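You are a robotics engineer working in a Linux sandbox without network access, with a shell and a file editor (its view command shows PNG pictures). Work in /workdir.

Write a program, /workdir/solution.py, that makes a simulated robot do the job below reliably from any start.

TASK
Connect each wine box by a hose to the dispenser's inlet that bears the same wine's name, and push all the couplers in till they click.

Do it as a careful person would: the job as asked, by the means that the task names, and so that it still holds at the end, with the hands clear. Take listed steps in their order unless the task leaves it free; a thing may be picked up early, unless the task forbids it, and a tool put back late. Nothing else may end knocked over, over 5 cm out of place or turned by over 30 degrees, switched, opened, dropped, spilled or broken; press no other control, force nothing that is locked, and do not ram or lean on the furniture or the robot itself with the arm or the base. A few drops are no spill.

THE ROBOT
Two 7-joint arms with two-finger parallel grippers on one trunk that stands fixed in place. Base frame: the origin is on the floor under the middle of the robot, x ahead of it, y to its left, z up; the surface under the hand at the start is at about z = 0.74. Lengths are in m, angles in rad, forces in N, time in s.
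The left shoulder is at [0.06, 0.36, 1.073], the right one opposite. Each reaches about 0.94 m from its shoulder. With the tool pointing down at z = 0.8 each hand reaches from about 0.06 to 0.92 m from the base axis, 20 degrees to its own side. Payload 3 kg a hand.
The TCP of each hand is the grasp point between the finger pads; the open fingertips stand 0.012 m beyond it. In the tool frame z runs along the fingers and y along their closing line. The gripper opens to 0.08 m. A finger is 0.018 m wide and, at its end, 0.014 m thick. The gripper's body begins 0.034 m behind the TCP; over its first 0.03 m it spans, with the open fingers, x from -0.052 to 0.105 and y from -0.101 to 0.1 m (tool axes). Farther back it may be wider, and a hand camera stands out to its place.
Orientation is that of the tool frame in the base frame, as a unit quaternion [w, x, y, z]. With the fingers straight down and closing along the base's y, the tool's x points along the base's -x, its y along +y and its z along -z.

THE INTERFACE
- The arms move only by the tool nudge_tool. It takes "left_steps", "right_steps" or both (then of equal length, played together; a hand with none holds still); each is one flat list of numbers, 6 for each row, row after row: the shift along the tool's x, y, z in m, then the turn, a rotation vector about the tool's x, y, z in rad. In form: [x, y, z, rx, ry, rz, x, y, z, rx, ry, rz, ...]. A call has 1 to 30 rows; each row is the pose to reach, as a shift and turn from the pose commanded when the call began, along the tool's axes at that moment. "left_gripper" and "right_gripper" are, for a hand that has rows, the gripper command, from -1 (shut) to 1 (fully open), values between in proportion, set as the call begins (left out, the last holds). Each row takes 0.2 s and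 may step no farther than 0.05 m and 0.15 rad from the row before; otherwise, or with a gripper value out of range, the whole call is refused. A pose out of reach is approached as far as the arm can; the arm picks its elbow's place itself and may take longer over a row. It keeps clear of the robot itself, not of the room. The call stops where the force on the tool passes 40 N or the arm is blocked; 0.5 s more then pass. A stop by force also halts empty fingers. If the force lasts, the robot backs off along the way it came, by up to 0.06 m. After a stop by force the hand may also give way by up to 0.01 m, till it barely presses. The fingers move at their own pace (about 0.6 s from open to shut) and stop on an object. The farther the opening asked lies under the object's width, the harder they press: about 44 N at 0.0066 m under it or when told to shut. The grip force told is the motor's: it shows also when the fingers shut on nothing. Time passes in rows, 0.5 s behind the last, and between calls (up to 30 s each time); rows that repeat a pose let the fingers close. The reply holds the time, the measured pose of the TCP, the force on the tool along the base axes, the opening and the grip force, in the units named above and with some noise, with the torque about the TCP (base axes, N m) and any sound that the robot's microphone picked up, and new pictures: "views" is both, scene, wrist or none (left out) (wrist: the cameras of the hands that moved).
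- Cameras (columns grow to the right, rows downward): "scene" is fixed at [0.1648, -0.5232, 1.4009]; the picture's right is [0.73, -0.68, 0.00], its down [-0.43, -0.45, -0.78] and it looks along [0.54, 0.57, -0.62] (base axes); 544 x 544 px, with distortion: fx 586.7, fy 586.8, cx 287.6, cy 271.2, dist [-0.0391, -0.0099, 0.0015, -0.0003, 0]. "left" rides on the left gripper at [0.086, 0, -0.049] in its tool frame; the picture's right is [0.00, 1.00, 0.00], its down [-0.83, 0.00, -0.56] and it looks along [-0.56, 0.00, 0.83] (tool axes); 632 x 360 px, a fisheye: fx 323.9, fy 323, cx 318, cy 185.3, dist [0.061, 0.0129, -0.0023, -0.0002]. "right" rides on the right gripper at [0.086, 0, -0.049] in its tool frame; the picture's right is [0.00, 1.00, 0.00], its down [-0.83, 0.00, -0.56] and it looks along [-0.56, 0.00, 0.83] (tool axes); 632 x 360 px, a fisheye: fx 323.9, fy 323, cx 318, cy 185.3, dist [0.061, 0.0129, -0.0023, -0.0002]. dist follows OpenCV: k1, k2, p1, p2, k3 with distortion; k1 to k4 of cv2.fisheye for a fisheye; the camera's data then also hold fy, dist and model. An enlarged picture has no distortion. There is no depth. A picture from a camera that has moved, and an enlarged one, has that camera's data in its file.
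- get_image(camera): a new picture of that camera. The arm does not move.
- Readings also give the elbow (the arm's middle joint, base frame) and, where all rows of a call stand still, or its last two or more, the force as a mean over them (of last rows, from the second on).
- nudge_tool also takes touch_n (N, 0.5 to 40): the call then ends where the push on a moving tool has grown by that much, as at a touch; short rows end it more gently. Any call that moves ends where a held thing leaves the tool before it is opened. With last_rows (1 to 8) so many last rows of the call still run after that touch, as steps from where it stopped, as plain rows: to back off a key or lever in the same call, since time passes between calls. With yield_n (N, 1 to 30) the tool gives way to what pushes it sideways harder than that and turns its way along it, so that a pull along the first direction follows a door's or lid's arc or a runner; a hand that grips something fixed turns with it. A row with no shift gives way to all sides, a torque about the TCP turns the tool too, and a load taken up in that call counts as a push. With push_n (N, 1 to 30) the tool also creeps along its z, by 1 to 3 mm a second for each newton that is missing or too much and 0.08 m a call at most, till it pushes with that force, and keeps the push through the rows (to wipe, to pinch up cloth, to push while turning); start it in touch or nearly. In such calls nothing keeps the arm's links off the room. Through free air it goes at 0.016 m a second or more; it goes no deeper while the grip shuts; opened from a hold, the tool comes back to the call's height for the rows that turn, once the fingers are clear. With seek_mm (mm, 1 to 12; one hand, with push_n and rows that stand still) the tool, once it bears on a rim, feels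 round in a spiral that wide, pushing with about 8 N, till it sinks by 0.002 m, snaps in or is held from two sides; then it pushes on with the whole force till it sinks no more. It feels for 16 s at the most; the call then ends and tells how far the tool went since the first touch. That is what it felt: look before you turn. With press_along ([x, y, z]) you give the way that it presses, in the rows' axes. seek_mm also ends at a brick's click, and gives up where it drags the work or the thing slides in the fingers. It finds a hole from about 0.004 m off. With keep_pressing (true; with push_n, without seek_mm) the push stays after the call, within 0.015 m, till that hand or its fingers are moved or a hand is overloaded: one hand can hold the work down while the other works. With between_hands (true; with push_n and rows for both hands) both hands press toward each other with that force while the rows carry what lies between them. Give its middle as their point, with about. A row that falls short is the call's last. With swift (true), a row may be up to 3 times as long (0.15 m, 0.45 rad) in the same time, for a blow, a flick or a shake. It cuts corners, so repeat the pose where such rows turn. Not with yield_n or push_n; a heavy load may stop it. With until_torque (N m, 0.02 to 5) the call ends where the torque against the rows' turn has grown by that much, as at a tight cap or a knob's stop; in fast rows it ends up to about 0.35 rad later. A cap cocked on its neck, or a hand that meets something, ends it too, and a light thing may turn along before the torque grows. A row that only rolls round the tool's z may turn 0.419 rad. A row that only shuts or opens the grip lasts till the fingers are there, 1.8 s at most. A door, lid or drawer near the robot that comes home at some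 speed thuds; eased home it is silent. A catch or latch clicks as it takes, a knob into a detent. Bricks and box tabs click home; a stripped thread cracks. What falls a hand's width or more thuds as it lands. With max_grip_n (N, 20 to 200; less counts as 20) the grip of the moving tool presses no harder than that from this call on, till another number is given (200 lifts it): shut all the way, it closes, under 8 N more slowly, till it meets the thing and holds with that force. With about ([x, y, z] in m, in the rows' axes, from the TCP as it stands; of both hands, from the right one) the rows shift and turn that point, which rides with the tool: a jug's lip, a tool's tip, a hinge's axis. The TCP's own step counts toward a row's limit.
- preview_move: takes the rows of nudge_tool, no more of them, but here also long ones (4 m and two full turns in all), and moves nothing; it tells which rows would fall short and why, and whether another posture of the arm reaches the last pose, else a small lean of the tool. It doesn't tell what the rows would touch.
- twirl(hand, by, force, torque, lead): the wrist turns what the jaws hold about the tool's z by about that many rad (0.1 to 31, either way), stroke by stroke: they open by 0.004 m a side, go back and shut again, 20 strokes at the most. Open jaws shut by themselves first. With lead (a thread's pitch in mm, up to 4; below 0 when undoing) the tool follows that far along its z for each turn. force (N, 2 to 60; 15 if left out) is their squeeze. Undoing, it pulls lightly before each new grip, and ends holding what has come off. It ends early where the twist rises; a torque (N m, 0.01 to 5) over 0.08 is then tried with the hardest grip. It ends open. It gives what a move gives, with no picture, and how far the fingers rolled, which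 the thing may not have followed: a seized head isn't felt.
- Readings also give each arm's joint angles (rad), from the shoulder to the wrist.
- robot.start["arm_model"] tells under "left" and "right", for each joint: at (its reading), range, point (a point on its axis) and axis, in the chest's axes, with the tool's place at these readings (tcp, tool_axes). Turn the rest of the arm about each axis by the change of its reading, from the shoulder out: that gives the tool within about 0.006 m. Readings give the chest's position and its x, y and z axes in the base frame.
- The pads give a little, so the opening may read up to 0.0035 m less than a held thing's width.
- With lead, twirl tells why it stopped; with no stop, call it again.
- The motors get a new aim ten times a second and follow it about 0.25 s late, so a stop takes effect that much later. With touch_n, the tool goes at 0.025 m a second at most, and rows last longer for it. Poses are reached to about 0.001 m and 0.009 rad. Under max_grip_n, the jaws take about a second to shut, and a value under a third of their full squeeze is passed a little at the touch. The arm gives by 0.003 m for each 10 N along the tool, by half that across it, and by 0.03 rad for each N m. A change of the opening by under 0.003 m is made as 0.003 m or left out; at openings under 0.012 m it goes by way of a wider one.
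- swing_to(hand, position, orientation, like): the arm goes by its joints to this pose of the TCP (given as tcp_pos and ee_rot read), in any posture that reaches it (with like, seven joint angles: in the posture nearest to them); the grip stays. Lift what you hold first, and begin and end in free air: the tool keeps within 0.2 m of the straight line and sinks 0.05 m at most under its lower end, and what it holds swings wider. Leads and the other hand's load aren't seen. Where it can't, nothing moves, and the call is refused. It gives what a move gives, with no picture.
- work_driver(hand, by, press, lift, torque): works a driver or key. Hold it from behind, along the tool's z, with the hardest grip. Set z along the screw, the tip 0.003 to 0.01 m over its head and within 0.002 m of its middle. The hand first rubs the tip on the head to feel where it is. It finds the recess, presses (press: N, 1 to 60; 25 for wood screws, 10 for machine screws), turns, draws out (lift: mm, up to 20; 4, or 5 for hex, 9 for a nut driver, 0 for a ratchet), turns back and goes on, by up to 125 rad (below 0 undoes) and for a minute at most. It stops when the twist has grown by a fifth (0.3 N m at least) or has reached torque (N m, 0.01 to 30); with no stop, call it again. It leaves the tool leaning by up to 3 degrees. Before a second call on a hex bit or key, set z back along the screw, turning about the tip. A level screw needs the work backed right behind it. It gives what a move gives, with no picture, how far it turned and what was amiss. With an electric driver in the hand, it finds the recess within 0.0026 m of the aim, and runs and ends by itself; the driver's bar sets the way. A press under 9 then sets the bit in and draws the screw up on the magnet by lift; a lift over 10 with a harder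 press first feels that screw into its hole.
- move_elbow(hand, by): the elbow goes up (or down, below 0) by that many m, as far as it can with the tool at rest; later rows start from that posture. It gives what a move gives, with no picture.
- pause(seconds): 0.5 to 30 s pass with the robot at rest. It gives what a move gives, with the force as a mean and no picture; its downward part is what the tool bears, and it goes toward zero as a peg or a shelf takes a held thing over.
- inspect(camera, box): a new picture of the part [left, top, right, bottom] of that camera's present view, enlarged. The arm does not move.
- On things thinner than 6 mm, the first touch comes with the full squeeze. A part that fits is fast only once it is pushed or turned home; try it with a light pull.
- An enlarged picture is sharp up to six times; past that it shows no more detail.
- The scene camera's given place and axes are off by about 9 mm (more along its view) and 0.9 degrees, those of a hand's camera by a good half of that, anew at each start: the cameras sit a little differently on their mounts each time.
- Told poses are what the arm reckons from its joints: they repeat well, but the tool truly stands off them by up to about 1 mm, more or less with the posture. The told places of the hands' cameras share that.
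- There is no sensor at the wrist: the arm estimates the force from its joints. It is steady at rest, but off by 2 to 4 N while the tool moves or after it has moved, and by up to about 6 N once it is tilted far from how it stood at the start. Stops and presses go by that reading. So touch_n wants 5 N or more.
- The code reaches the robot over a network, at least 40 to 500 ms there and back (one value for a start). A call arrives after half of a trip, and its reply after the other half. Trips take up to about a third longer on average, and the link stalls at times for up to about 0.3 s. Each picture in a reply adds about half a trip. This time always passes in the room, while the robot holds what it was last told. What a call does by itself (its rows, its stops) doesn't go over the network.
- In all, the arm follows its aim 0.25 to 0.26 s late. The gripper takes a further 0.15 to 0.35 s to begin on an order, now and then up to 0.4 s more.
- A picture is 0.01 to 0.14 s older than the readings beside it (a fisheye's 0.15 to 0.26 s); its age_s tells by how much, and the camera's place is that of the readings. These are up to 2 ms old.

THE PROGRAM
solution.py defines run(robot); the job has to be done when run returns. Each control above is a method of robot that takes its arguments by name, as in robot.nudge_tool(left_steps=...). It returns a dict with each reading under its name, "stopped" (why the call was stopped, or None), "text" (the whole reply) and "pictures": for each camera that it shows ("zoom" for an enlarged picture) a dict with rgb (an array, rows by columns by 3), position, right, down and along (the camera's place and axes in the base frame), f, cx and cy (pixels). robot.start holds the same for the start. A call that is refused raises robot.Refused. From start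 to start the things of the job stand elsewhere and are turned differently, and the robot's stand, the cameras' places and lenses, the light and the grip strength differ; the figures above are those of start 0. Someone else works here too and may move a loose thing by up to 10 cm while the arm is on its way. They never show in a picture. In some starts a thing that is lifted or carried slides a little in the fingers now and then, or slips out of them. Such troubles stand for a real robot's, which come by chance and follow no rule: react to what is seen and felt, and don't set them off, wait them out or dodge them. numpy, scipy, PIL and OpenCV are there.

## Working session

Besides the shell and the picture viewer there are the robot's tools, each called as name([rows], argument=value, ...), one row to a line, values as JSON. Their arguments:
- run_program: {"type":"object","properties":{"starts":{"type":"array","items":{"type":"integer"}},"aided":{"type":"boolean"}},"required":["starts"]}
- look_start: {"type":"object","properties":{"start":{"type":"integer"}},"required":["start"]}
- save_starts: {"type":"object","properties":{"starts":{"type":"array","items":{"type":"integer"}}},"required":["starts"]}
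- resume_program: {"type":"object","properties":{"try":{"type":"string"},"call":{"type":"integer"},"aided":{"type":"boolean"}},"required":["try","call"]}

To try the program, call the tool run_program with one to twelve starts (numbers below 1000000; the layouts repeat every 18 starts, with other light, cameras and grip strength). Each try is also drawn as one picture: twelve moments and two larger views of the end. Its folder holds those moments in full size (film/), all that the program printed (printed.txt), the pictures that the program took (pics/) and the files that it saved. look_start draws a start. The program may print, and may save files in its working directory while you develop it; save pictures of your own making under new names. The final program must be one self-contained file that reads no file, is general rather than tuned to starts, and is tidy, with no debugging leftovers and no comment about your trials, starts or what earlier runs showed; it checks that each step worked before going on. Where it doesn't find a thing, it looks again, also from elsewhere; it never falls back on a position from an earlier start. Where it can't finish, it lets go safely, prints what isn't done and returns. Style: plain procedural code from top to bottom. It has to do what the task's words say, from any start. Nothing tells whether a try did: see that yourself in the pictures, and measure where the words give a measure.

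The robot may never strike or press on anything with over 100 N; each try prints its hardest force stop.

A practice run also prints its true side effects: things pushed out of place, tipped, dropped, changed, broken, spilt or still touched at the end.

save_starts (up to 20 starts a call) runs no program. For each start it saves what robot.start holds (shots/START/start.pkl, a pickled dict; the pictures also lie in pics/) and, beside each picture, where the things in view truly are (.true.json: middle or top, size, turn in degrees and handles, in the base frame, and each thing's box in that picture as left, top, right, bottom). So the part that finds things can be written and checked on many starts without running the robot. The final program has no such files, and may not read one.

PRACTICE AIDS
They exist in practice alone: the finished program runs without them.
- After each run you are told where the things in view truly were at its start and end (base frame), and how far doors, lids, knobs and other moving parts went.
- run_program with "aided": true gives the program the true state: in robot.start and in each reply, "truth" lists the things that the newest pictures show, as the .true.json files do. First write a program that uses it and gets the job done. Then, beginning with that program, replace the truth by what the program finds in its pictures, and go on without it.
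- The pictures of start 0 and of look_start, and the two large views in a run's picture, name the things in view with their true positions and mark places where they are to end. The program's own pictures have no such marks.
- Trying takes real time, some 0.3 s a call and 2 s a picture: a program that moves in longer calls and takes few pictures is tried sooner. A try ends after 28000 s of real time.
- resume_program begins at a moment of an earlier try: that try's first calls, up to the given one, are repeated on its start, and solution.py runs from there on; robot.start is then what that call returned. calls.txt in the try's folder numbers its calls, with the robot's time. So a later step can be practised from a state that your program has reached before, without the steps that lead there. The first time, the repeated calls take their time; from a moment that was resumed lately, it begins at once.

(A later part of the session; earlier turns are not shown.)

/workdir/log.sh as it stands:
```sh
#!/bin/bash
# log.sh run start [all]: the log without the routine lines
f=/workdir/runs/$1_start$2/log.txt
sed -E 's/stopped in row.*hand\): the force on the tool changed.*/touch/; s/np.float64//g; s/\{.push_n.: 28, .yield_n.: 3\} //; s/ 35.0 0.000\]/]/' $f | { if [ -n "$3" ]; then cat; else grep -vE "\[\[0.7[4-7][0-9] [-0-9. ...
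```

run_program(starts=[144,145,147,148,149,151])

```text
start 144: the program ran to its end; ended at 902 s after 320 calls; force stops 0; side effects: none; picture: runs/037_start144/film.png
truly, at the start (base frame, m): wine hose middle [0.581, -0.016, 0.744]; hose coupler middle [0.563, 0.28, 0.749], turned 4.0 degrees; hose coupler middle [0.6, -0.311, 0.749], turned 4.0 degrees; wine hose middle [0.636, 0.107, 0.744]; hose coupler middle [0.632, 0.404, 0.749], turned 1.0 degrees; hose coupler middle [0.64, -0.189, 0.749], turned 1.0 degrees; wine hose middle [0.719, 0.002, 0.744]; hose coupler middle [0.742, 0.297, 0.749], turned -4.0 degrees; hose coupler middle [0.678, -0.291, 0.749], turned -10.0 degrees; wine hose middle [0.725, 0.086, 0.747]; hose coupler middle [0.722, 0.373, 0.749], turned 177.0 degrees; rose wine box middle [0.838, -0.179, 0.807], turned -90.0 degrees; tawny wine box middle [0.86, -0.32, 0.807], turned -96.0 degrees
truly, at the end (base frame, m): wine hose middle [0.634, -0.044, 0.764]; hose coupler middle [0.776, 0.085, 0.79], turned -87.0 degrees; hose coupler middle [0.777, -0.18, 0.79], turned 93.0 degrees; wine hose middle [0.632, -0.172, 0.763]; hose coupler middle [0.776, -0.055, 0.789], turned -86.0 degrees; hose coupler middle [0.774, -0.312, 0.79], turned 88.0 degrees; wine hose middle [0.627, 0.216, 0.763]; hose coupler middle [0.777, 0.28, 0.79], turned -88.0 degrees; hose coupler middle [0.776, 0.154, 0.79], turned 170.0 degrees; wine hose middle [0.657, 0.209, 0.775]; hose coupler middle [0.775, 0.414, 0.79], turned -87.0 degrees; hose coupler middle [0.776, 0.015, 0.79], turned 89.0 degrees; rose wine box middle [0.876, -0.18, 0.807], turned -90.0 degrees; red wine box middle [0.876, 0.279, 0.807], turned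 -90.0 degrees; tawny wine box middle [0.872, -0.321, 0.807], turned -95.0 degrees; white wine box middle [0.874, 0.419, 0.807], turned -87.0 degrees
Done: every box is connected to its inlet, and each coupler has clicked.

start 145: the program ran to its end; ended at 833 s after 296 calls; force stops 0; side effects: none; picture: runs/037_start145/film.png
truly, at the start (base frame, m): wine hose middle [0.563, -0.006, 0.744]; hose coupler middle [0.565, 0.291, 0.749], turned 0.0 degrees; hose coupler middle [0.561, -0.302, 0.749], turned 0.0 degrees; wine hose middle [0.634, 0.071, 0.746]; hose coupler middle [0.584, 0.36, 0.749], turned 4.0 degrees; hose coupler middle [0.749, -0.2, 0.749], turned 24.0 degrees; wine hose middle [0.653, -0.055, 0.745]; hose coupler middle [0.699, 0.237, 0.749], turned -25.0 degrees; hose coupler middle [0.624, -0.35, 0.749], turned -6.0 degrees; wine hose middle [0.692, 0.047, 0.744]; hose coupler middle [0.645, 0.34, 0.749], turned 8.0 degrees; hose coupler middle [0.731, -0.247, 0.749], turned 8.0 degrees; red wine box middle [0.872, 0.232, 0.807], turned -91.0 degrees; rose wine box middle [0.858, -0.217, 0.807], turned -91.0 degrees; white wine box middle [0.835, 0.377, 0.807], turned -83.0 degrees
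truly, at the end (base frame, m): wine hose middle [0.632, -0.085, 0.762]; hose coupler middle [0.776, 0.035, 0.79], turned -87.0 degrees; hose coupler middle [0.777, -0.216, 0.79], turned 94.0 degrees; wine hose middle [0.657, 0.162, 0.776]; hose coupler middle [0.773, 0.371, 0.79], turned 96.0 degrees; hose coupler middle [0.776, -0.035, 0.79], turned -89.0 degrees; wine hose middle [0.634, -0.237, 0.764]; hose coupler middle [0.776, -0.105, 0.79], turned -87.0 degrees; hose coupler middle [0.777, -0.364, 0.79], turned 89.0 degrees; wine hose middle [0.626, 0.158, 0.762]; hose coupler middle [0.777, 0.231, 0.79], turned -88.0 degrees; hose coupler middle [0.776, 0.104, 0.79], turned 93.0 degrees; rose wine box middle [0.875, -0.217, 0.807], turned -91.0 degrees; red wine box middle [0.876, 0.231, 0.807], turned -90.0 degrees; tawny wine box middle [0.876, -0.364, 0.807], turned -90.0 degrees; white wine box middle [0.871, 0.382, 0.807], turned -84.0 degrees
Done: every box is connected to its inlet, and each coupler has clicked.

start 147: the program ran to its end; ended at 761 s after 308 calls; force stops 0; side effects: none; picture: runs/037_start147/film.png
truly, at the start (base frame, m): wine hose middle [0.586, -0.004, 0.745]; hose coupler middle [0.602, 0.291, 0.749], turned -8.0 degrees; hose coupler middle [0.596, -0.299, 0.749], turned 2.0 degrees; wine hose middle [0.582, 0.071, 0.746]; hose coupler middle [0.575, 0.365, 0.749], turned -3.0 degrees; hose coupler middle [0.648, -0.216, 0.749], turned 20.0 degrees; wine hose middle [0.668, 0.04, 0.744]; hose coupler middle [0.675, 0.337, 0.749], turned -1.0 degrees; hose coupler middle [0.666, -0.257, 0.749], turned 2.0 degrees; wine hose middle [0.701, 0.111, 0.744]; hose coupler middle [0.694,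 0.408, 0.749], turned 1.0 degrees; hose coupler middle [0.708, -0.185, 0.749], turned 1.0 degrees; red wine box middle [0.868, 0.271, 0.807], turned -86.0 degrees; white wine box middle [0.844, 0.432, 0.807], turned -60.0 degrees; tawny wine box middle [0.817, -0.323, 0.807], turned -98.0 degrees; rose wine box middle [0.87, -0.175, 0.807], turned -90.0 degrees
truly, at the end (base frame, m): wine hose middle [0.631, -0.175, 0.764]; hose coupler middle [0.776, -0.055, 0.79], turned -88.0 degrees; hose coupler middle [0.772, -0.319, 0.79], turned 81.0 degrees; wine hose middle [0.635, -0.045, 0.762]; hose coupler middle [0.776, 0.085, 0.79], turned -87.0 degrees; hose coupler middle [0.777, -0.175, 0.79], turned -95.0 degrees; wine hose middle [0.653, 0.197, 0.772]; hose coupler middle [0.772, 0.412, 0.79], turned -69.0 degrees; hose coupler middle [0.776, 0.015, 0.79], turned 91.0 degrees; wine hose middle [0.625, 0.201, 0.762]; hose coupler middle [0.775, 0.267, 0.79], turned -86.0 degrees; hose coupler middle [0.776, 0.154, 0.79], turned 110.0 degrees; red wine box middle [0.874, 0.272, 0.807], turned -87.0 degrees; rose wine box middle [0.876, -0.175, 0.807], turned -90.0 degrees; tawny wine box middle [0.87, -0.331, 0.807], turned -97.0 degrees; white wine box middle [0.864, 0.448, 0.807], turned -68.0 degrees
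Done: every box is connected to its inlet, and each coupler has clicked.

start 148: the program ran to its end; ended at 853 s after 312 calls; force stops 0; side effects: none; picture: runs/037_start148/film.png
truly, at the start (base frame, m): wine hose middle [0.579, -0.028, 0.744]; hose coupler middle [0.594, 0.269, 0.749], turned -3.0 degrees; hose coupler middle [0.565, -0.324, 0.749], turned -3.0 degrees; wine hose middle [0.61, 0.112, 0.745]; hose coupler middle [0.612, 0.409, 0.749], turned 2.0 degrees; hose coupler middle [0.64, -0.182, 0.749], turned 2.0 degrees; wine hose middle [0.645, -0.022, 0.744]; hose coupler middle [0.648, 0.27, 0.749], turned 9.0 degrees; hose coupler middle [0.615, -0.314, 0.749], turned 0.0 degrees; wine hose middle [0.748, 0.15, 0.744]; hose coupler middle [0.743, 0.447, 0.749], turned 1.0 degrees; hose coupler middle [0.754, -0.146, 0.749], turned 1.0 degrees; tawny wine box middle [0.842, -0.314, 0.807], turned -92.0 degrees; rose wine box middle [0.866, -0.187, 0.807], turned -90.0 degrees; red wine box middle [0.851, 0.276, 0.807], turned -96.0 degrees; white wine box middle [0.861, 0.407, 0.807], turned -93.0 degrees
truly, at the end (base frame, m): wine hose middle [0.635, -0.048, 0.762]; hose coupler middle [0.776, 0.085, 0.79], turned -87.0 degrees; hose coupler middle [0.777, -0.187, 0.79], turned 91.0 degrees; wine hose middle [0.658, 0.215, 0.773]; hose coupler middle [0.776, 0.409, 0.79], turned -98.0 degrees; hose coupler middle [0.776, 0.015, 0.79], turned 90.0 degrees; wine hose middle [0.633, -0.185, 0.764]; hose coupler middle [0.776, -0.055, 0.79], turned -87.0 degrees; hose coupler middle [0.776, -0.312, 0.79], turned 89.0 degrees; wine hose middle [0.625, 0.211, 0.762]; hose coupler middle [0.774, 0.281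, 0.79], turned -93.0 degrees; hose coupler middle [0.776, 0.155, 0.79], turned -93.0 degrees; red wine box middle [0.872, 0.272, 0.807], turned -95.0 degrees; rose wine box middle [0.876, -0.187, 0.807], turned -90.0 degrees; tawny wine box middle [0.874, -0.316, 0.807], turned -92.0 degrees; white wine box middle [0.874, 0.405, 0.807], turned -92.0 degrees
Done: every box is connected to its inlet, and each coupler has clicked.

start 149: the program ran to its end; ended at 814 s after 291 calls; force stops 0; side effects: none; picture: runs/037_start149/film.png
truly, at the start (base frame, m): wine hose middle [0.577, -0.09, 0.744]; hose coupler middle [0.585, 0.206, 0.749], turned -1.0 degrees; hose coupler middle [0.569, -0.386, 0.749], turned -1.0 degrees; wine hose middle [0.613, 0.0, 0.744]; hose coupler middle [0.598, 0.296, 0.749], turned 3.0 degrees; hose coupler middle [0.628, -0.296, 0.749], turned 3.0 degrees; wine hose middle [0.713, -0.107, 0.744]; hose coupler middle [0.664, 0.182, 0.749], turned 14.0 degrees; hose coupler middle [0.679, -0.394, 0.749], turned -23.0 degrees; wine hose middle [0.69, -0.087, 0.745]; hose coupler middle [0.729, 0.207, 0.749], turned -6.0 degrees; hose coupler middle [0.638, -0.379, 0.749], turned -12.0 degrees; rose wine box middle [0.849, -0.271, 0.807], turned -86.0 degrees
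truly, at the end (base frame, m): wine hose middle [0.633, -0.275, 0.765]; hose coupler middle [0.776, -0.155, 0.79], turned -88.0 degrees; hose coupler middle [0.777, -0.41, 0.79], turned 91.0 degrees; wine hose middle [0.651, 0.1, 0.772]; hose coupler middle [0.772, 0.303, 0.79], turned -80.0 degrees; hose coupler middle [0.776, -0.085, 0.79], turned 90.0 degrees; wine hose middle [0.628, 0.108, 0.762]; hose coupler middle [0.777, 0.168, 0.79], turned -88.0 degrees; hose coupler middle [0.776, 0.054, 0.789], turned 96.0 degrees; wine hose middle [0.633, -0.145, 0.766]; hose coupler middle [0.776, -0.015, 0.79], turned 91.0 degrees; hose coupler middle [0.775, -0.274, 0.79], turned -84.0 degrees; rose wine box middle [0.873, -0.269, 0.807], turned -87.0 degrees; red wine box middle [0.876, 0.168, 0.807], turned -90.0 degrees; white wine box middle [0.869, 0.32, 0.807], turned -80.0 degrees; tawny wine box middle [0.876, -0.41, 0.807], turned -90.0 degrees
Done: every box is connected to its inlet, and each coupler has clicked.

start 151: the program ran to its end; ended at 835 s after 292 calls; force stops 0; side effects: none; picture: runs/037_start151/film.png
truly, at the start (base frame, m): wine hose middle [0.566, 0.056, 0.744]; hose coupler middle [0.574, 0.352, 0.749], turned -2.0 degrees; hose coupler middle [0.558, -0.241, 0.749], turned -2.0 degrees; wine hose middle [0.661, -0.022, 0.744]; hose coupler middle [0.612, 0.27, 0.749], turned 9.0 degrees; hose coupler middle [0.713, -0.314, 0.749], turned 5.0 degrees; wine hose middle [0.677, -0.066, 0.746]; hose coupler middle [0.689, 0.229, 0.749], turned 5.0 degrees; hose coupler middle [0.652, -0.361, 0.749], turned -2.0 degrees; wine hose middle [0.713, 0.159, 0.744]; hose coupler middle [0.708, 0.456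, 0.749], turned 1.0 degrees; hose coupler middle [0.717, -0.137, 0.749], turned 1.0 degrees; red wine box middle [0.852, 0.283, 0.807], turned -91.0 degrees; tawny wine box middle [0.847, -0.297, 0.807], turned -89.0 degrees
truly, at the end (base frame, m): wine hose middle [0.626, 0.215, 0.763]; hose coupler middle [0.777, 0.282, 0.79], turned -87.0 degrees; hose coupler middle [0.776, 0.155, 0.79], turned -123.0 degrees; wine hose middle [0.633, -0.169, 0.764]; hose coupler middle [0.776, -0.055, 0.79], turned -88.0 degrees; hose coupler middle [0.777, -0.295, 0.79], turned 93.0 degrees; wine hose middle [0.659, 0.217, 0.777]; hose coupler middle [0.777, 0.419, 0.79], turned 90.0 degrees; hose coupler middle [0.776, 0.015, 0.79], turned -89.0 degrees; wine hose middle [0.634, -0.051, 0.762]; hose coupler middle [0.776, 0.085, 0.79], turned -87.0 degrees; hose coupler middle [0.777, -0.18, 0.79], turned 92.0 degrees; rose wine box middle [0.876, -0.18, 0.807], turned -90.0 degrees; red wine box middle [0.876, 0.282, 0.807], turned -90.0 degrees; tawny wine box middle [0.876, -0.295, 0.807], turned -90.0 degrees; white wine box middle [0.876, 0.42, 0.807], turned -90.0 degrees
Done: every box is connected to its inlet, and each coupler has clicked.
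```

```bash
cd /workdir && cp -r src dev/src_037; cat > brief.sh <<'E'
#!/bin/bash
# brief.sh run start: only the unusual lines
./log.sh $1 $2 | grep -vE "offers|hangs True|grip .*match 0.[4-7]|push short -1[3-9].*snap$|cost 0\.[0-9]+ twist|\(0\.[0-9]+ 0\)" | cut -c1-${W:-125}
E
chmod +x brief.sh; for s in 144 145 147 148 149 151; do echo "-- $s"; ./brief.sh 037 $s; done
```

```text
-- 144
   85 === pair [0.280 0.155]
  299 === pair [0.085 -0.180]
  486 === pair [-0.055 -0.313]
  624 slid -2.3 [1.2 0.500 -1.5] roll 0
  696 === pair [0.414 0.015]
  705 grasp left [0.706 0.353 0.756 22.0] gap 0.060 cost 4.2 twist -55.0 pull 0
  718 shut gently 0.038 17.9 [0.300 1.3 0.700]
  720 shut 0.038 31.0 [1.3 1.2 1.5]
  722 grip gap 0.038
  722 lay down left [0.665 0.396 20.0]
  813 grasp right [0.650 -0.074 0.756 -74.0] gap 0.023 cost 1.2 twist 5.0 pull 0
-- 145
   86 === pair [0.233 0.104]
  280 === pair [0.034 -0.216]
  454 push short -12.8 [-1.0 27.1 -0.815] [-27.7 -3.4 4.7] heard: snap
  467 === pair [-0.106 -0.362]
  590 slid -1.6 [1.1 -0.200 0.400] roll -3
  602 slid -2.5 [1.2 0.700 -1.1] roll -6
  665 === pair [0.370 -0.036]
-- 147
  102 === pair [0.265 0.155]
  273 === pair [0.085 -0.175]
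  346 drawn to [0.647 0.511] moved [[0.720 -0.054 -65.0]] length [0.569] (1.1 0) [-0.700 -0.100 -1.2]
  446 === pair [-0.055 -0.319]
  614 === pair [0.415 0.015]
-- 148
  107 === pair [0.283 0.155]
  113 grasp left [0.736 0.441 0.756 36.0] gap 0.060 cost 4.5 twist -55.0 pull 0
  125 shut gently 0.039 18.2 [0.700 -2.1 1.8]
  127 shut 0.039 28.2 [0.700 -2.0 1.9]
  129 grip gap 0.039
  129 lay down left [0.665 0.455 35.0]
  327 === pair [0.085 -0.187]
  402 drawn to [0.647 -0.510] moved [[0.725 0.060 76.0]] length [0.575] (2.0 0) [0.900 1.3 -3.1]
  405 drawn to [0.632 -0.535] moved [[0.718 0.034 78.0]] length [0.575] (1.6 0) [2.0 1.9 -2.0]
  408 grasp left [0.712 0.030 0.756 47.0] gap 0.045 cost 1.6 twist -30.0 pull 0
  510 === pair [-0.055 -0.313]
  686 === pair [0.411 0.015]
-- 149
   89 === pair [0.172 0.056]
  208 push short -12.9 [0.219 34.3 -0.068] [-30.2 -1.9 0.600] heard: snap
  275 === pair [-0.014 -0.274]
  353 drawn to [0.628 -0.510] moved [[0.634 0.065 86.0]] length [0.575] (2.0 0) [-0.300 1.4 -1.6]
  358 grasp left [0.634 0.060 0.756 58.0] gap 0.034 cost 3.9 twist -30.0 pull 0
  460 === pair [-0.154 -0.408]
  647 === pair [0.304 -0.084]
  769 push short -12.6 [-0.063 44.0 0.149] [-29.6 -3.0 0.300] heard: snap
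-- 151
   86 === pair [0.283 0.155]
  278 === pair [0.085 -0.180]
  285 grasp left [0.701 0.448 0.756 56.0] gap 0.060 cost 2.2 twist -35.0 pull 0
  356 drawn to [0.620 0.511] moved [[0.643 -0.045 -68.0]] length [0.556] (2.6 0) [-0.100 -1.5 0.900]
  472 === pair [-0.055 -0.299]
  670 === pair [0.416 0.015]
```

run_program(starts=[150,153,154,155,156,157,158,159,160,161])

```text
start 150: the program ran to its end; ended at 748 s after 311 calls; force stops 0; side effects: none; picture: runs/038_start150/film.png
truly, at the start (base frame, m): wine hose middle [0.594, 0.006, 0.744]; hose coupler middle [0.596, 0.303, 0.749], turned 0.0 degrees; hose coupler middle [0.591, -0.29, 0.749], turned 0.0 degrees; wine hose middle [0.648, 0.108, 0.744]; hose coupler middle [0.664, 0.404, 0.749], turned -3.0 degrees; hose coupler middle [0.634, -0.188, 0.749], turned -3.0 degrees; wine hose middle [0.662, 0.033, 0.744]; hose coupler middle [0.673, 0.329, 0.749], turned -2.0 degrees; hose coupler middle [0.652, -0.263, 0.749], turned -2.0 degrees; wine hose middle [0.721, 0.11, 0.744]; hose coupler middle [0.708, 0.407, 0.749], turned 2.0 degrees; hose coupler middle [0.734, -0.186, 0.749], turned 2.0 degrees; white wine box middle [0.842, 0.409, 0.807], turned -84.0 degrees; red wine box middle [0.863, 0.281, 0.807], turned -90.0 degrees
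truly, at the end (base frame, m): wine hose middle [0.633, -0.04, 0.762]; hose coupler middle [0.776, 0.085, 0.79], turned -88.0 degrees; hose coupler middle [0.777, -0.171, 0.79], turned 95.0 degrees; wine hose middle [0.653, 0.207, 0.772]; hose coupler middle [0.774, 0.404, 0.79], turned -85.0 degrees; hose coupler middle [0.776, 0.015, 0.79], turned 90.0 degrees; wine hose middle [0.635, -0.186, 0.764]; hose coupler middle [0.776, -0.055, 0.79], turned -88.0 degrees; hose coupler middle [0.777, -0.316, 0.79], turned 91.0 degrees; wine hose middle [0.627, 0.207, 0.762]; hose coupler middle [0.777, 0.281, 0.79], turned -89.0 degrees; hose coupler middle [0.776, 0.155, 0.79], turned 97.0 degrees; rose wine box middle [0.876, -0.171, 0.807], turned -90.0 degrees; red wine box middle [0.876, 0.281, 0.807], turned -90.0 degrees; tawny wine box middle [0.876, -0.316, 0.807], turned -90.0 degrees; white wine box middle [0.872, 0.413, 0.807], turned -85.0 degrees
Done: every box is connected to its inlet, and each coupler has clicked.

start 153: the program ran to its end; ended at 788 s after 293 calls; force stops 0; side effects: none; picture: runs/038_start153/film.png
truly, at the start (base frame, m): wine hose middle [0.558, -0.078, 0.744]; hose coupler middle [0.559, 0.218, 0.749], turned 0.0 degrees; hose coupler middle [0.558, -0.375, 0.749], turned 0.0 degrees; wine hose middle [0.619, -0.087, 0.744]; hose coupler middle [0.606, 0.209, 0.749], turned 3.0 degrees; hose coupler middle [0.632, -0.383, 0.749], turned 3.0 degrees; wine hose middle [0.664, -0.001, 0.744]; hose coupler middle [0.667, 0.296, 0.749], turned -1.0 degrees; hose coupler middle [0.66, -0.297, 0.749], turned -1.0 degrees; wine hose middle [0.73, 0.041, 0.744]; hose coupler middle [0.757, 0.336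, 0.749], turned -5.0 degrees; hose coupler middle [0.703, -0.255, 0.749], turned -5.0 degrees; rose wine box middle [0.834, -0.232, 0.807], turned -95.0 degrees; tawny wine box middle [0.84, -0.382, 0.807], turned -101.0 degrees
truly, at the end (base frame, m): wine hose middle [0.632, -0.088, 0.761]; hose coupler middle [0.776, 0.035, 0.79], turned -86.0 degrees; hose coupler middle [0.774, -0.226, 0.79], turned 90.0 degrees; wine hose middle [0.632, -0.226, 0.764]; hose coupler middle [0.776, -0.105, 0.79], turned -89.0 degrees; hose coupler middle [0.772, -0.372, 0.79], turned 79.0 degrees; wine hose middle [0.657, 0.16, 0.772]; hose coupler middle [0.776, 0.361, 0.79], turned -89.0 degrees; hose coupler middle [0.776, -0.035, 0.79], turned 90.0 degrees; wine hose middle [0.625, 0.142, 0.762]; hose coupler middle [0.774, 0.219, 0.79], turned -84.0 degrees; hose coupler middle [0.776, 0.104, 0.79], turned 95.0 degrees; red wine box middle [0.872, 0.228, 0.807], turned -85.0 degrees; rose wine box middle [0.872, -0.235, 0.807], turned -95.0 degrees; white wine box middle [0.875, 0.363, 0.807], turned -89.0 degrees; tawny wine box middle [0.869, -0.388, 0.807], turned -99.0 degrees
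Done: every box is connected to its inlet, and each coupler has clicked.

start 154: the program ran to its end; ended at 835 s after 333 calls; force stops 0; side effects: none; picture: runs/038_start154/film.png
truly, at the start (base frame, m): wine hose middle [0.634, -0.074, 0.744]; hose coupler middle [0.586, 0.219, 0.749], turned 9.0 degrees; hose coupler middle [0.682, -0.366, 0.749], turned 9.0 degrees; wine hose middle [0.589, 0.055, 0.744]; hose coupler middle [0.577, 0.351, 0.749], turned 2.0 degrees; hose coupler middle [0.602, -0.241, 0.749], turned 2.0 degrees; wine hose middle [0.66, 0.112, 0.744]; hose coupler middle [0.671, 0.408, 0.749], turned -2.0 degrees; hose coupler middle [0.648, -0.184, 0.749], turned -9.0 degrees; wine hose middle [0.711, 0.035, 0.744]; hose coupler middle [0.693, 0.331, 0.749], turned 3.0 degrees; hose coupler middle [0.728, -0.261, 0.749], turned 3.0 degrees; rose wine box middle [0.843, -0.178, 0.807], turned -88.0 degrees; tawny wine box middle [0.869, -0.311, 0.807], turned -94.0 degrees; red wine box middle [0.862, 0.276, 0.807], turned -89.0 degrees; white wine box middle [0.848, 0.42, 0.807], turned -86.0 degrees
truly, at the end (base frame, m): wine hose middle [0.658, 0.217, 0.772]; hose coupler middle [0.775, 0.418, 0.79], turned -89.0 degrees; hose coupler middle [0.776, 0.015, 0.79], turned 91.0 degrees; wine hose middle [0.635, -0.043, 0.762]; hose coupler middle [0.776, 0.085, 0.79], turned -87.0 degrees; hose coupler middle [0.777, -0.174, 0.789], turned 95.0 degrees; wine hose middle [0.631, -0.179, 0.764]; hose coupler middle [0.776, -0.055, 0.79], turned -86.0 degrees; hose coupler middle [0.774, -0.304, 0.79], turned 87.0 degrees; wine hose middle [0.626, 0.2, 0.762]; hose coupler middle [0.777, 0.275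, 0.79], turned -86.0 degrees; hose coupler middle [0.776, 0.155, 0.79], turned 103.0 degrees; rose wine box middle [0.876, -0.174, 0.807], turned -90.0 degrees; red wine box middle [0.875, 0.276, 0.807], turned -89.0 degrees; tawny wine box middle [0.873, -0.311, 0.807], turned -94.0 degrees; white wine box middle [0.874, 0.423, 0.807], turned -88.0 degrees
Done: every box is connected to its inlet, and each coupler has clicked.

start 155: the program ran to its end; ended at 877 s after 354 calls; force stops 0; side effects: none; picture: runs/038_start155/film.png
truly, at the start (base frame, m): wine hose middle [0.665, -0.082, 0.747]; hose coupler middle [0.741, 0.196, 0.749], turned -39.0 degrees; hose coupler middle [0.657, -0.377, 0.749], turned 1.0 degrees; wine hose middle [0.645, 0.124, 0.744]; hose coupler middle [0.649, 0.42, 0.749], turned -1.0 degrees; hose coupler middle [0.626, -0.171, 0.749], turned -9.0 degrees; wine hose middle [0.7, -0.005, 0.744]; hose coupler middle [0.662, 0.289, 0.749], turned 12.0 degrees; hose coupler middle [0.73, -0.301, 0.749], turned 5.0 degrees; wine hose middle [0.676, 0.079, 0.749]; hose coupler middle [0.689, 0.367, 0.749], turned -165.0 degrees; hose coupler middle [0.565, -0.189, 0.749], turned -31.0 degrees; rose wine box middle [0.868, -0.182, 0.807], turned -95.0 degrees; tawny wine box middle [0.875, -0.31, 0.807], turned -90.0 degrees; red wine box middle [0.865, 0.271, 0.807], turned -93.0 degrees; white wine box middle [0.848, 0.453, 0.807], turned -61.0 degrees
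truly, at the end (base frame, m): wine hose middle [0.653, 0.2, 0.774]; hose coupler middle [0.775, 0.414, 0.79], turned -63.0 degrees; hose coupler middle [0.776, 0.015, 0.79], turned 91.0 degrees; wine hose middle [0.634, -0.176, 0.763]; hose coupler middle [0.776, -0.055, 0.79], turned -86.0 degrees; hose coupler middle [0.777, -0.31, 0.79], turned 91.0 degrees; wine hose middle [0.633, -0.044, 0.762]; hose coupler middle [0.776, 0.085, 0.79], turned -86.0 degrees; hose coupler middle [0.774, -0.175, 0.79], turned 89.0 degrees; wine hose middle [0.625, 0.218, 0.766]; hose coupler middle [0.776, 0.273, 0.79], turned 88.0 degrees; hose coupler middle [0.776, 0.154, 0.79], turned 89.0 degrees; rose wine box middle [0.873, -0.182, 0.807], turned -94.0 degrees; red wine box middle [0.874, 0.269, 0.807], turned -92.0 degrees; tawny wine box middle [0.876, -0.31, 0.807], turned -90.0 degrees; white wine box middle [0.863, 0.459, 0.807], turned -63.0 degrees
Done: every box is connected to its inlet, and each coupler has clicked.

start 156: the program ran to its end; ended at 860 s after 316 calls; force stops 0; side effects: none; picture: runs/038_start156/film.png
truly, at the start (base frame, m): wine hose middle [0.598, -0.015, 0.744]; hose coupler middle [0.584, 0.281, 0.749], turned 3.0 degrees; hose coupler middle [0.613, -0.311, 0.749], turned 3.0 degrees; wine hose middle [0.625, 0.144, 0.744]; hose coupler middle [0.605, 0.44, 0.749], turned 4.0 degrees; hose coupler middle [0.644, -0.152, 0.749], turned 4.0 degrees; wine hose middle [0.654, 0.066, 0.744]; hose coupler middle [0.644, 0.362, 0.749], turned 2.0 degrees; hose coupler middle [0.665, -0.23, 0.749], turned 2.0 degrees; wine hose middle [0.717, 0.107, 0.744]; hose coupler middle [0.699, 0.403, 0.749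], turned 3.0 degrees; hose coupler middle [0.735, -0.189, 0.749], turned 3.0 degrees; red wine box middle [0.861, 0.284, 0.807], turned -89.0 degrees; rose wine box middle [0.872, -0.173, 0.807], turned -85.0 degrees; white wine box middle [0.875, 0.41, 0.807], turned -89.0 degrees; tawny wine box middle [0.848, -0.337, 0.807], turned -125.0 degrees
truly, at the end (base frame, m): wine hose middle [0.633, -0.044, 0.762]; hose coupler middle [0.776, 0.085, 0.79], turned -86.0 degrees; hose coupler middle [0.775, -0.177, 0.789], turned 98.0 degrees; wine hose middle [0.634, -0.165, 0.763]; hose coupler middle [0.776, -0.055, 0.789], turned -81.0 degrees; hose coupler middle [0.772, -0.327, 0.79], turned -113.0 degrees; wine hose middle [0.657, 0.21, 0.772]; hose coupler middle [0.777, 0.408, 0.79], turned -89.0 degrees; hose coupler middle [0.776, 0.015, 0.79], turned 90.0 degrees; wine hose middle [0.626, 0.214, 0.762]; hose coupler middle [0.777, 0.285, 0.79], turned -89.0 degrees; hose coupler middle [0.776, 0.154, 0.79], turned 106.0 degrees; rose wine box middle [0.873, -0.172, 0.807], turned -87.0 degrees; red wine box middle [0.876, 0.285, 0.807], turned -90.0 degrees; tawny wine box middle [0.863, -0.365, 0.807], turned -113.0 degrees; white wine box middle [0.875, 0.41, 0.807], turned -89.0 degrees
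Done: every box is connected to its inlet, and each coupler has clicked.

start 157: the program ran to its end; ended at 776 s after 328 calls; force stops 0; side effects: none; picture: runs/038_start157/film.png
truly, at the start (base frame, m): wine hose middle [0.6, -0.106, 0.744]; hose coupler middle [0.582, 0.188, 0.749], turned -1.0 degrees; hose coupler middle [0.633, -0.4, 0.749], turned 3.0 degrees; wine hose middle [0.615, 0.04, 0.745]; hose coupler middle [0.629, 0.335, 0.749], turned -1.0 degrees; hose coupler middle [0.567, -0.251, 0.749], turned -27.0 degrees; wine hose middle [0.672, 0.03, 0.744]; hose coupler middle [0.672, 0.326, 0.749], turned 0.0 degrees; hose coupler middle [0.672, -0.267, 0.749], turned 0.0 degrees; wine hose middle [0.703, 0.103, 0.744]; hose coupler middle [0.7, 0.399, 0.749], turned 0.0 degrees; hose coupler middle [0.705, -0.194, 0.749], turned 0.0 degrees; rose wine box middle [0.858, -0.181, 0.807], turned -89.0 degrees; tawny wine box middle [0.839, -0.344, 0.807], turned -108.0 degrees; white wine box middle [0.851, 0.398, 0.807], turned -90.0 degrees; red wine box middle [0.875, 0.28, 0.807], turned -90.0 degrees
truly, at the end (base frame, m): wine hose middle [0.654, 0.21, 0.77]; hose coupler middle [0.777, 0.398, 0.79], turned -91.0 degrees; hose coupler middle [0.776, 0.015, 0.79], turned 95.0 degrees; wine hose middle [0.636, -0.038, 0.761]; hose coupler middle [0.776, 0.085, 0.79], turned -88.0 degrees; hose coupler middle [0.777, -0.179, 0.79], turned 95.0 degrees; wine hose middle [0.631, -0.181, 0.763]; hose coupler middle [0.776, -0.055, 0.79], turned -89.0 degrees; hose coupler middle [0.771, -0.324, 0.79], turned -141.0 degrees; wine hose middle [0.624, 0.202, 0.763]; hose coupler middle [0.777, 0.279, 0.789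], turned -85.0 degrees; hose coupler middle [0.776, 0.154, 0.79], turned -94.0 degrees; rose wine box middle [0.876, -0.179, 0.807], turned -90.0 degrees; red wine box middle [0.876, 0.279, 0.807], turned -90.0 degrees; tawny wine box middle [0.866, -0.348, 0.807], turned -104.0 degrees; white wine box middle [0.876, 0.397, 0.807], turned -90.0 degrees
Done: every box is connected to its inlet, and each coupler has clicked.

start 158: the program ran to its end; ended at 862 s after 318 calls; force stops 0; side effects: none; picture: runs/038_start158/film.png
truly, at the start (base frame, m): wine hose middle [0.563, 0.081, 0.744]; hose coupler middle [0.565, 0.378, 0.749], turned 0.0 degrees; hose coupler middle [0.561, -0.215, 0.749], turned 0.0 degrees; wine hose middle [0.605, -0.036, 0.744]; hose coupler middle [0.63, 0.259, 0.749], turned -5.0 degrees; hose coupler middle [0.581, -0.332, 0.749], turned -5.0 degrees; wine hose middle [0.66, -0.08, 0.744]; hose coupler middle [0.681, 0.216, 0.749], turned -4.0 degrees; hose coupler middle [0.639, -0.376, 0.749], turned -4.0 degrees; wine hose middle [0.699, 0.061, 0.744]; hose coupler middle [0.708, 0.358, 0.749], turned -2.0 degrees; hose coupler middle [0.689, -0.235, 0.749], turned -2.0 degrees; red wine box middle [0.831, 0.273, 0.807], turned -87.0 degrees; white wine box middle [0.833, 0.405, 0.807], turned -89.0 degrees; rose wine box middle [0.875, -0.185, 0.807], turned -91.0 degrees; tawny wine box middle [0.857, -0.309, 0.807], turned -86.0 degrees
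truly, at the end (base frame, m): wine hose middle [0.635, -0.041, 0.762]; hose coupler middle [0.776, 0.085, 0.79], turned -87.0 degrees; hose coupler middle [0.776, -0.184, 0.79], turned 94.0 degrees; wine hose middle [0.634, -0.176, 0.763]; hose coupler middle [0.776, -0.055, 0.79], turned -84.0 degrees; hose coupler middle [0.777, -0.306, 0.79], turned 95.0 degrees; wine hose middle [0.656, 0.209, 0.772]; hose coupler middle [0.777, 0.405, 0.79], turned -90.0 degrees; hose coupler middle [0.776, 0.015, 0.79], turned 89.0 degrees; wine hose middle [0.626, 0.195, 0.762]; hose coupler middle [0.776, 0.272, 0.79], turned -87.0 degrees; hose coupler middle [0.776, 0.154, 0.79], turned 105.0 degrees; rose wine box middle [0.875, -0.185, 0.807], turned -91.0 degrees; red wine box middle [0.874, 0.276, 0.807], turned -88.0 degrees; tawny wine box middle [0.875, -0.304, 0.807], turned -89.0 degrees; white wine box middle [0.876, 0.406, 0.807], turned -90.0 degrees
Done: every box is connected to its inlet, and each coupler has clicked.

start 159: the program ran to its end; ended at 739 s after 299 calls; force stops 0; side effects: none; picture: runs/038_start159/film.png
truly, at the start (base frame, m): wine hose middle [0.565, -0.001, 0.744]; hose coupler middle [0.57, 0.296, 0.749], turned -1.0 degrees; hose coupler middle [0.561, -0.297, 0.749], turned -1.0 degrees; wine hose middle [0.629, 0.067, 0.744]; hose coupler middle [0.634, 0.364, 0.749], turned -1.0 degrees; hose coupler middle [0.624, -0.229, 0.749], turned -1.0 degrees; wine hose middle [0.66, -0.069, 0.744]; hose coupler middle [0.687, 0.227, 0.749], turned -5.0 degrees; hose coupler middle [0.633, -0.364, 0.749], turned -5.0 degrees; wine hose middle [0.718, 0.14, 0.744]; hose coupler middle [0.715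, 0.437, 0.749], turned 0.0 degrees; hose coupler middle [0.721, -0.156, 0.749], turned 1.0 degrees; white wine box middle [0.843, 0.414, 0.807], turned -80.0 degrees; red wine box middle [0.875, 0.28, 0.807], turned -90.0 degrees; rose wine box middle [0.861, -0.178, 0.807], turned -84.0 degrees; tawny wine box middle [0.861, -0.316, 0.807], turned -91.0 degrees
truly, at the end (base frame, m): wine hose middle [0.634, -0.036, 0.762]; hose coupler middle [0.776, 0.085, 0.79], turned -86.0 degrees; hose coupler middle [0.776, -0.175, 0.79], turned 96.0 degrees; wine hose middle [0.651, 0.203, 0.771]; hose coupler middle [0.772, 0.402, 0.79], turned -80.0 degrees; hose coupler middle [0.776, 0.015, 0.79], turned 89.0 degrees; wine hose middle [0.635, -0.188, 0.764]; hose coupler middle [0.776, -0.055, 0.79], turned -88.0 degrees; hose coupler middle [0.777, -0.316, 0.79], turned 90.0 degrees; wine hose middle [0.626, 0.212, 0.762]; hose coupler middle [0.777, 0.28, 0.79], turned -88.0 degrees; hose coupler middle [0.776, 0.155, 0.79], turned -138.0 degrees; rose wine box middle [0.875, -0.173, 0.807], turned -89.0 degrees; red wine box middle [0.876, 0.28, 0.807], turned -90.0 degrees; tawny wine box middle [0.876, -0.316, 0.807], turned -90.0 degrees; white wine box middle [0.869, 0.419, 0.807], turned -81.0 degrees
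Done: every box is connected to its inlet, and each coupler has clicked.

start 160: the program ran to its end; ended at 781 s after 313 calls; force stops 0; side effects: none; picture: runs/038_start160/film.png
truly, at the start (base frame, m): wine hose middle [0.555, 0.013, 0.745]; hose coupler middle [0.591, 0.3, 0.75], turned -29.0 degrees; hose coupler middle [0.568, -0.28, 0.749], turned -1.0 degrees; wine hose middle [0.584, 0.126, 0.744]; hose coupler middle [0.562, 0.42, 0.749], turned -1.0 degrees; hose coupler middle [0.61, -0.168, 0.749], turned 5.0 degrees; wine hose middle [0.663, -0.059, 0.744]; hose coupler middle [0.672, 0.237, 0.749], turned -2.0 degrees; hose coupler middle [0.654, -0.356, 0.749], turned -2.0 degrees; wine hose middle [0.736, 0.082, 0.744]; hose coupler middle [0.736, 0.378, 0.749], turned 0.0 degrees; hose coupler middle [0.736, -0.215, 0.749], turned 0.0 degrees; rose wine box middle [0.869, -0.18, 0.807], turned -89.0 degrees; red wine box middle [0.838, 0.272, 0.807], turned -87.0 degrees; tawny wine box middle [0.866, -0.326, 0.807], turned -94.0 degrees
truly, at the end (base frame, m): wine hose middle [0.635, -0.037, 0.762]; hose coupler middle [0.776, 0.085, 0.79], turned -88.0 degrees; hose coupler middle [0.777, -0.179, 0.79], turned 93.0 degrees; wine hose middle [0.657, 0.213, 0.773]; hose coupler middle [0.776, 0.411, 0.79], turned -89.0 degrees; hose coupler middle [0.776, 0.015, 0.79], turned 90.0 degrees; wine hose middle [0.633, -0.188, 0.764]; hose coupler middle [0.776, -0.055, 0.79], turned -88.0 degrees; hose coupler middle [0.775, -0.321, 0.79], turned 86.0 degrees; wine hose middle [0.626, 0.201, 0.762]; hose coupler middle [0.777, 0.274, 0.79], turned -87.0 degrees; hose coupler middle [0.776, 0.154, 0.79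], turned 111.0 degrees; rose wine box middle [0.876, -0.179, 0.807], turned -90.0 degrees; red wine box middle [0.875, 0.275, 0.807], turned -89.0 degrees; tawny wine box middle [0.873, -0.327, 0.807], turned -93.0 degrees; white wine box middle [0.875, 0.414, 0.807], turned -88.0 degrees
Done: every box is connected to its inlet, and each coupler has clicked.

start 161: the program ran to its end; ended at 907 s after 385 calls; force stops 0; side effects: none; picture: runs/038_start161/film.png
truly, at the start (base frame, m): wine hose middle [0.599, -0.064, 0.744]; hose coupler middle [0.595, 0.233, 0.749], turned 1.0 degrees; hose coupler middle [0.603, -0.36, 0.749], turned 1.0 degrees; wine hose middle [0.652, 0.066, 0.744]; hose coupler middle [0.676, 0.362, 0.749], turned -5.0 degrees; hose coupler middle [0.628, -0.229, 0.749], turned -5.0 degrees; wine hose middle [0.688, -0.11, 0.744]; hose coupler middle [0.677, 0.187, 0.749], turned 2.0 degrees; hose coupler middle [0.7, -0.406, 0.749], turned 2.0 degrees; wine hose middle [0.72, 0.045, 0.744]; hose coupler middle [0.726, 0.341, 0.749], turned -1.0 degrees; hose coupler middle [0.712, -0.252, 0.749], turned -1.0 degrees; white wine box middle [0.852, 0.373, 0.807], turned -73.0 degrees; red wine box middle [0.853, 0.227, 0.807], turned -90.0 degrees
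truly, at the end (base frame, m): wine hose middle [0.63, -0.227, 0.765]; hose coupler middle [0.776, -0.105, 0.79], turned -89.0 degrees; hose coupler middle [0.772, -0.372, 0.79], turned 84.0 degrees; wine hose middle [0.649, 0.148, 0.77]; hose coupler middle [0.771, 0.349, 0.79], turned -75.0 degrees; hose coupler middle [0.776, -0.035, 0.79], turned 92.0 degrees; wine hose middle [0.631, -0.083, 0.762]; hose coupler middle [0.776, 0.035, 0.79], turned -88.0 degrees; hose coupler middle [0.772, -0.217, 0.79], turned 84.0 degrees; wine hose middle [0.626, 0.157, 0.762]; hose coupler middle [0.777, 0.227, 0.79], turned -88.0 degrees; hose coupler middle [0.776, 0.104, 0.79], turned 94.0 degrees; rose wine box middle [0.869, -0.232, 0.807], turned -99.0 degrees; red wine box middle [0.876, 0.227, 0.807], turned -90.0 degrees; white wine box middle [0.866, 0.375, 0.807], turned -75.0 degrees; tawny wine box middle [0.869, -0.387, 0.807], turned -99.0 degrees
Done: every box is connected to its inlet, and each coupler has clicked.
```

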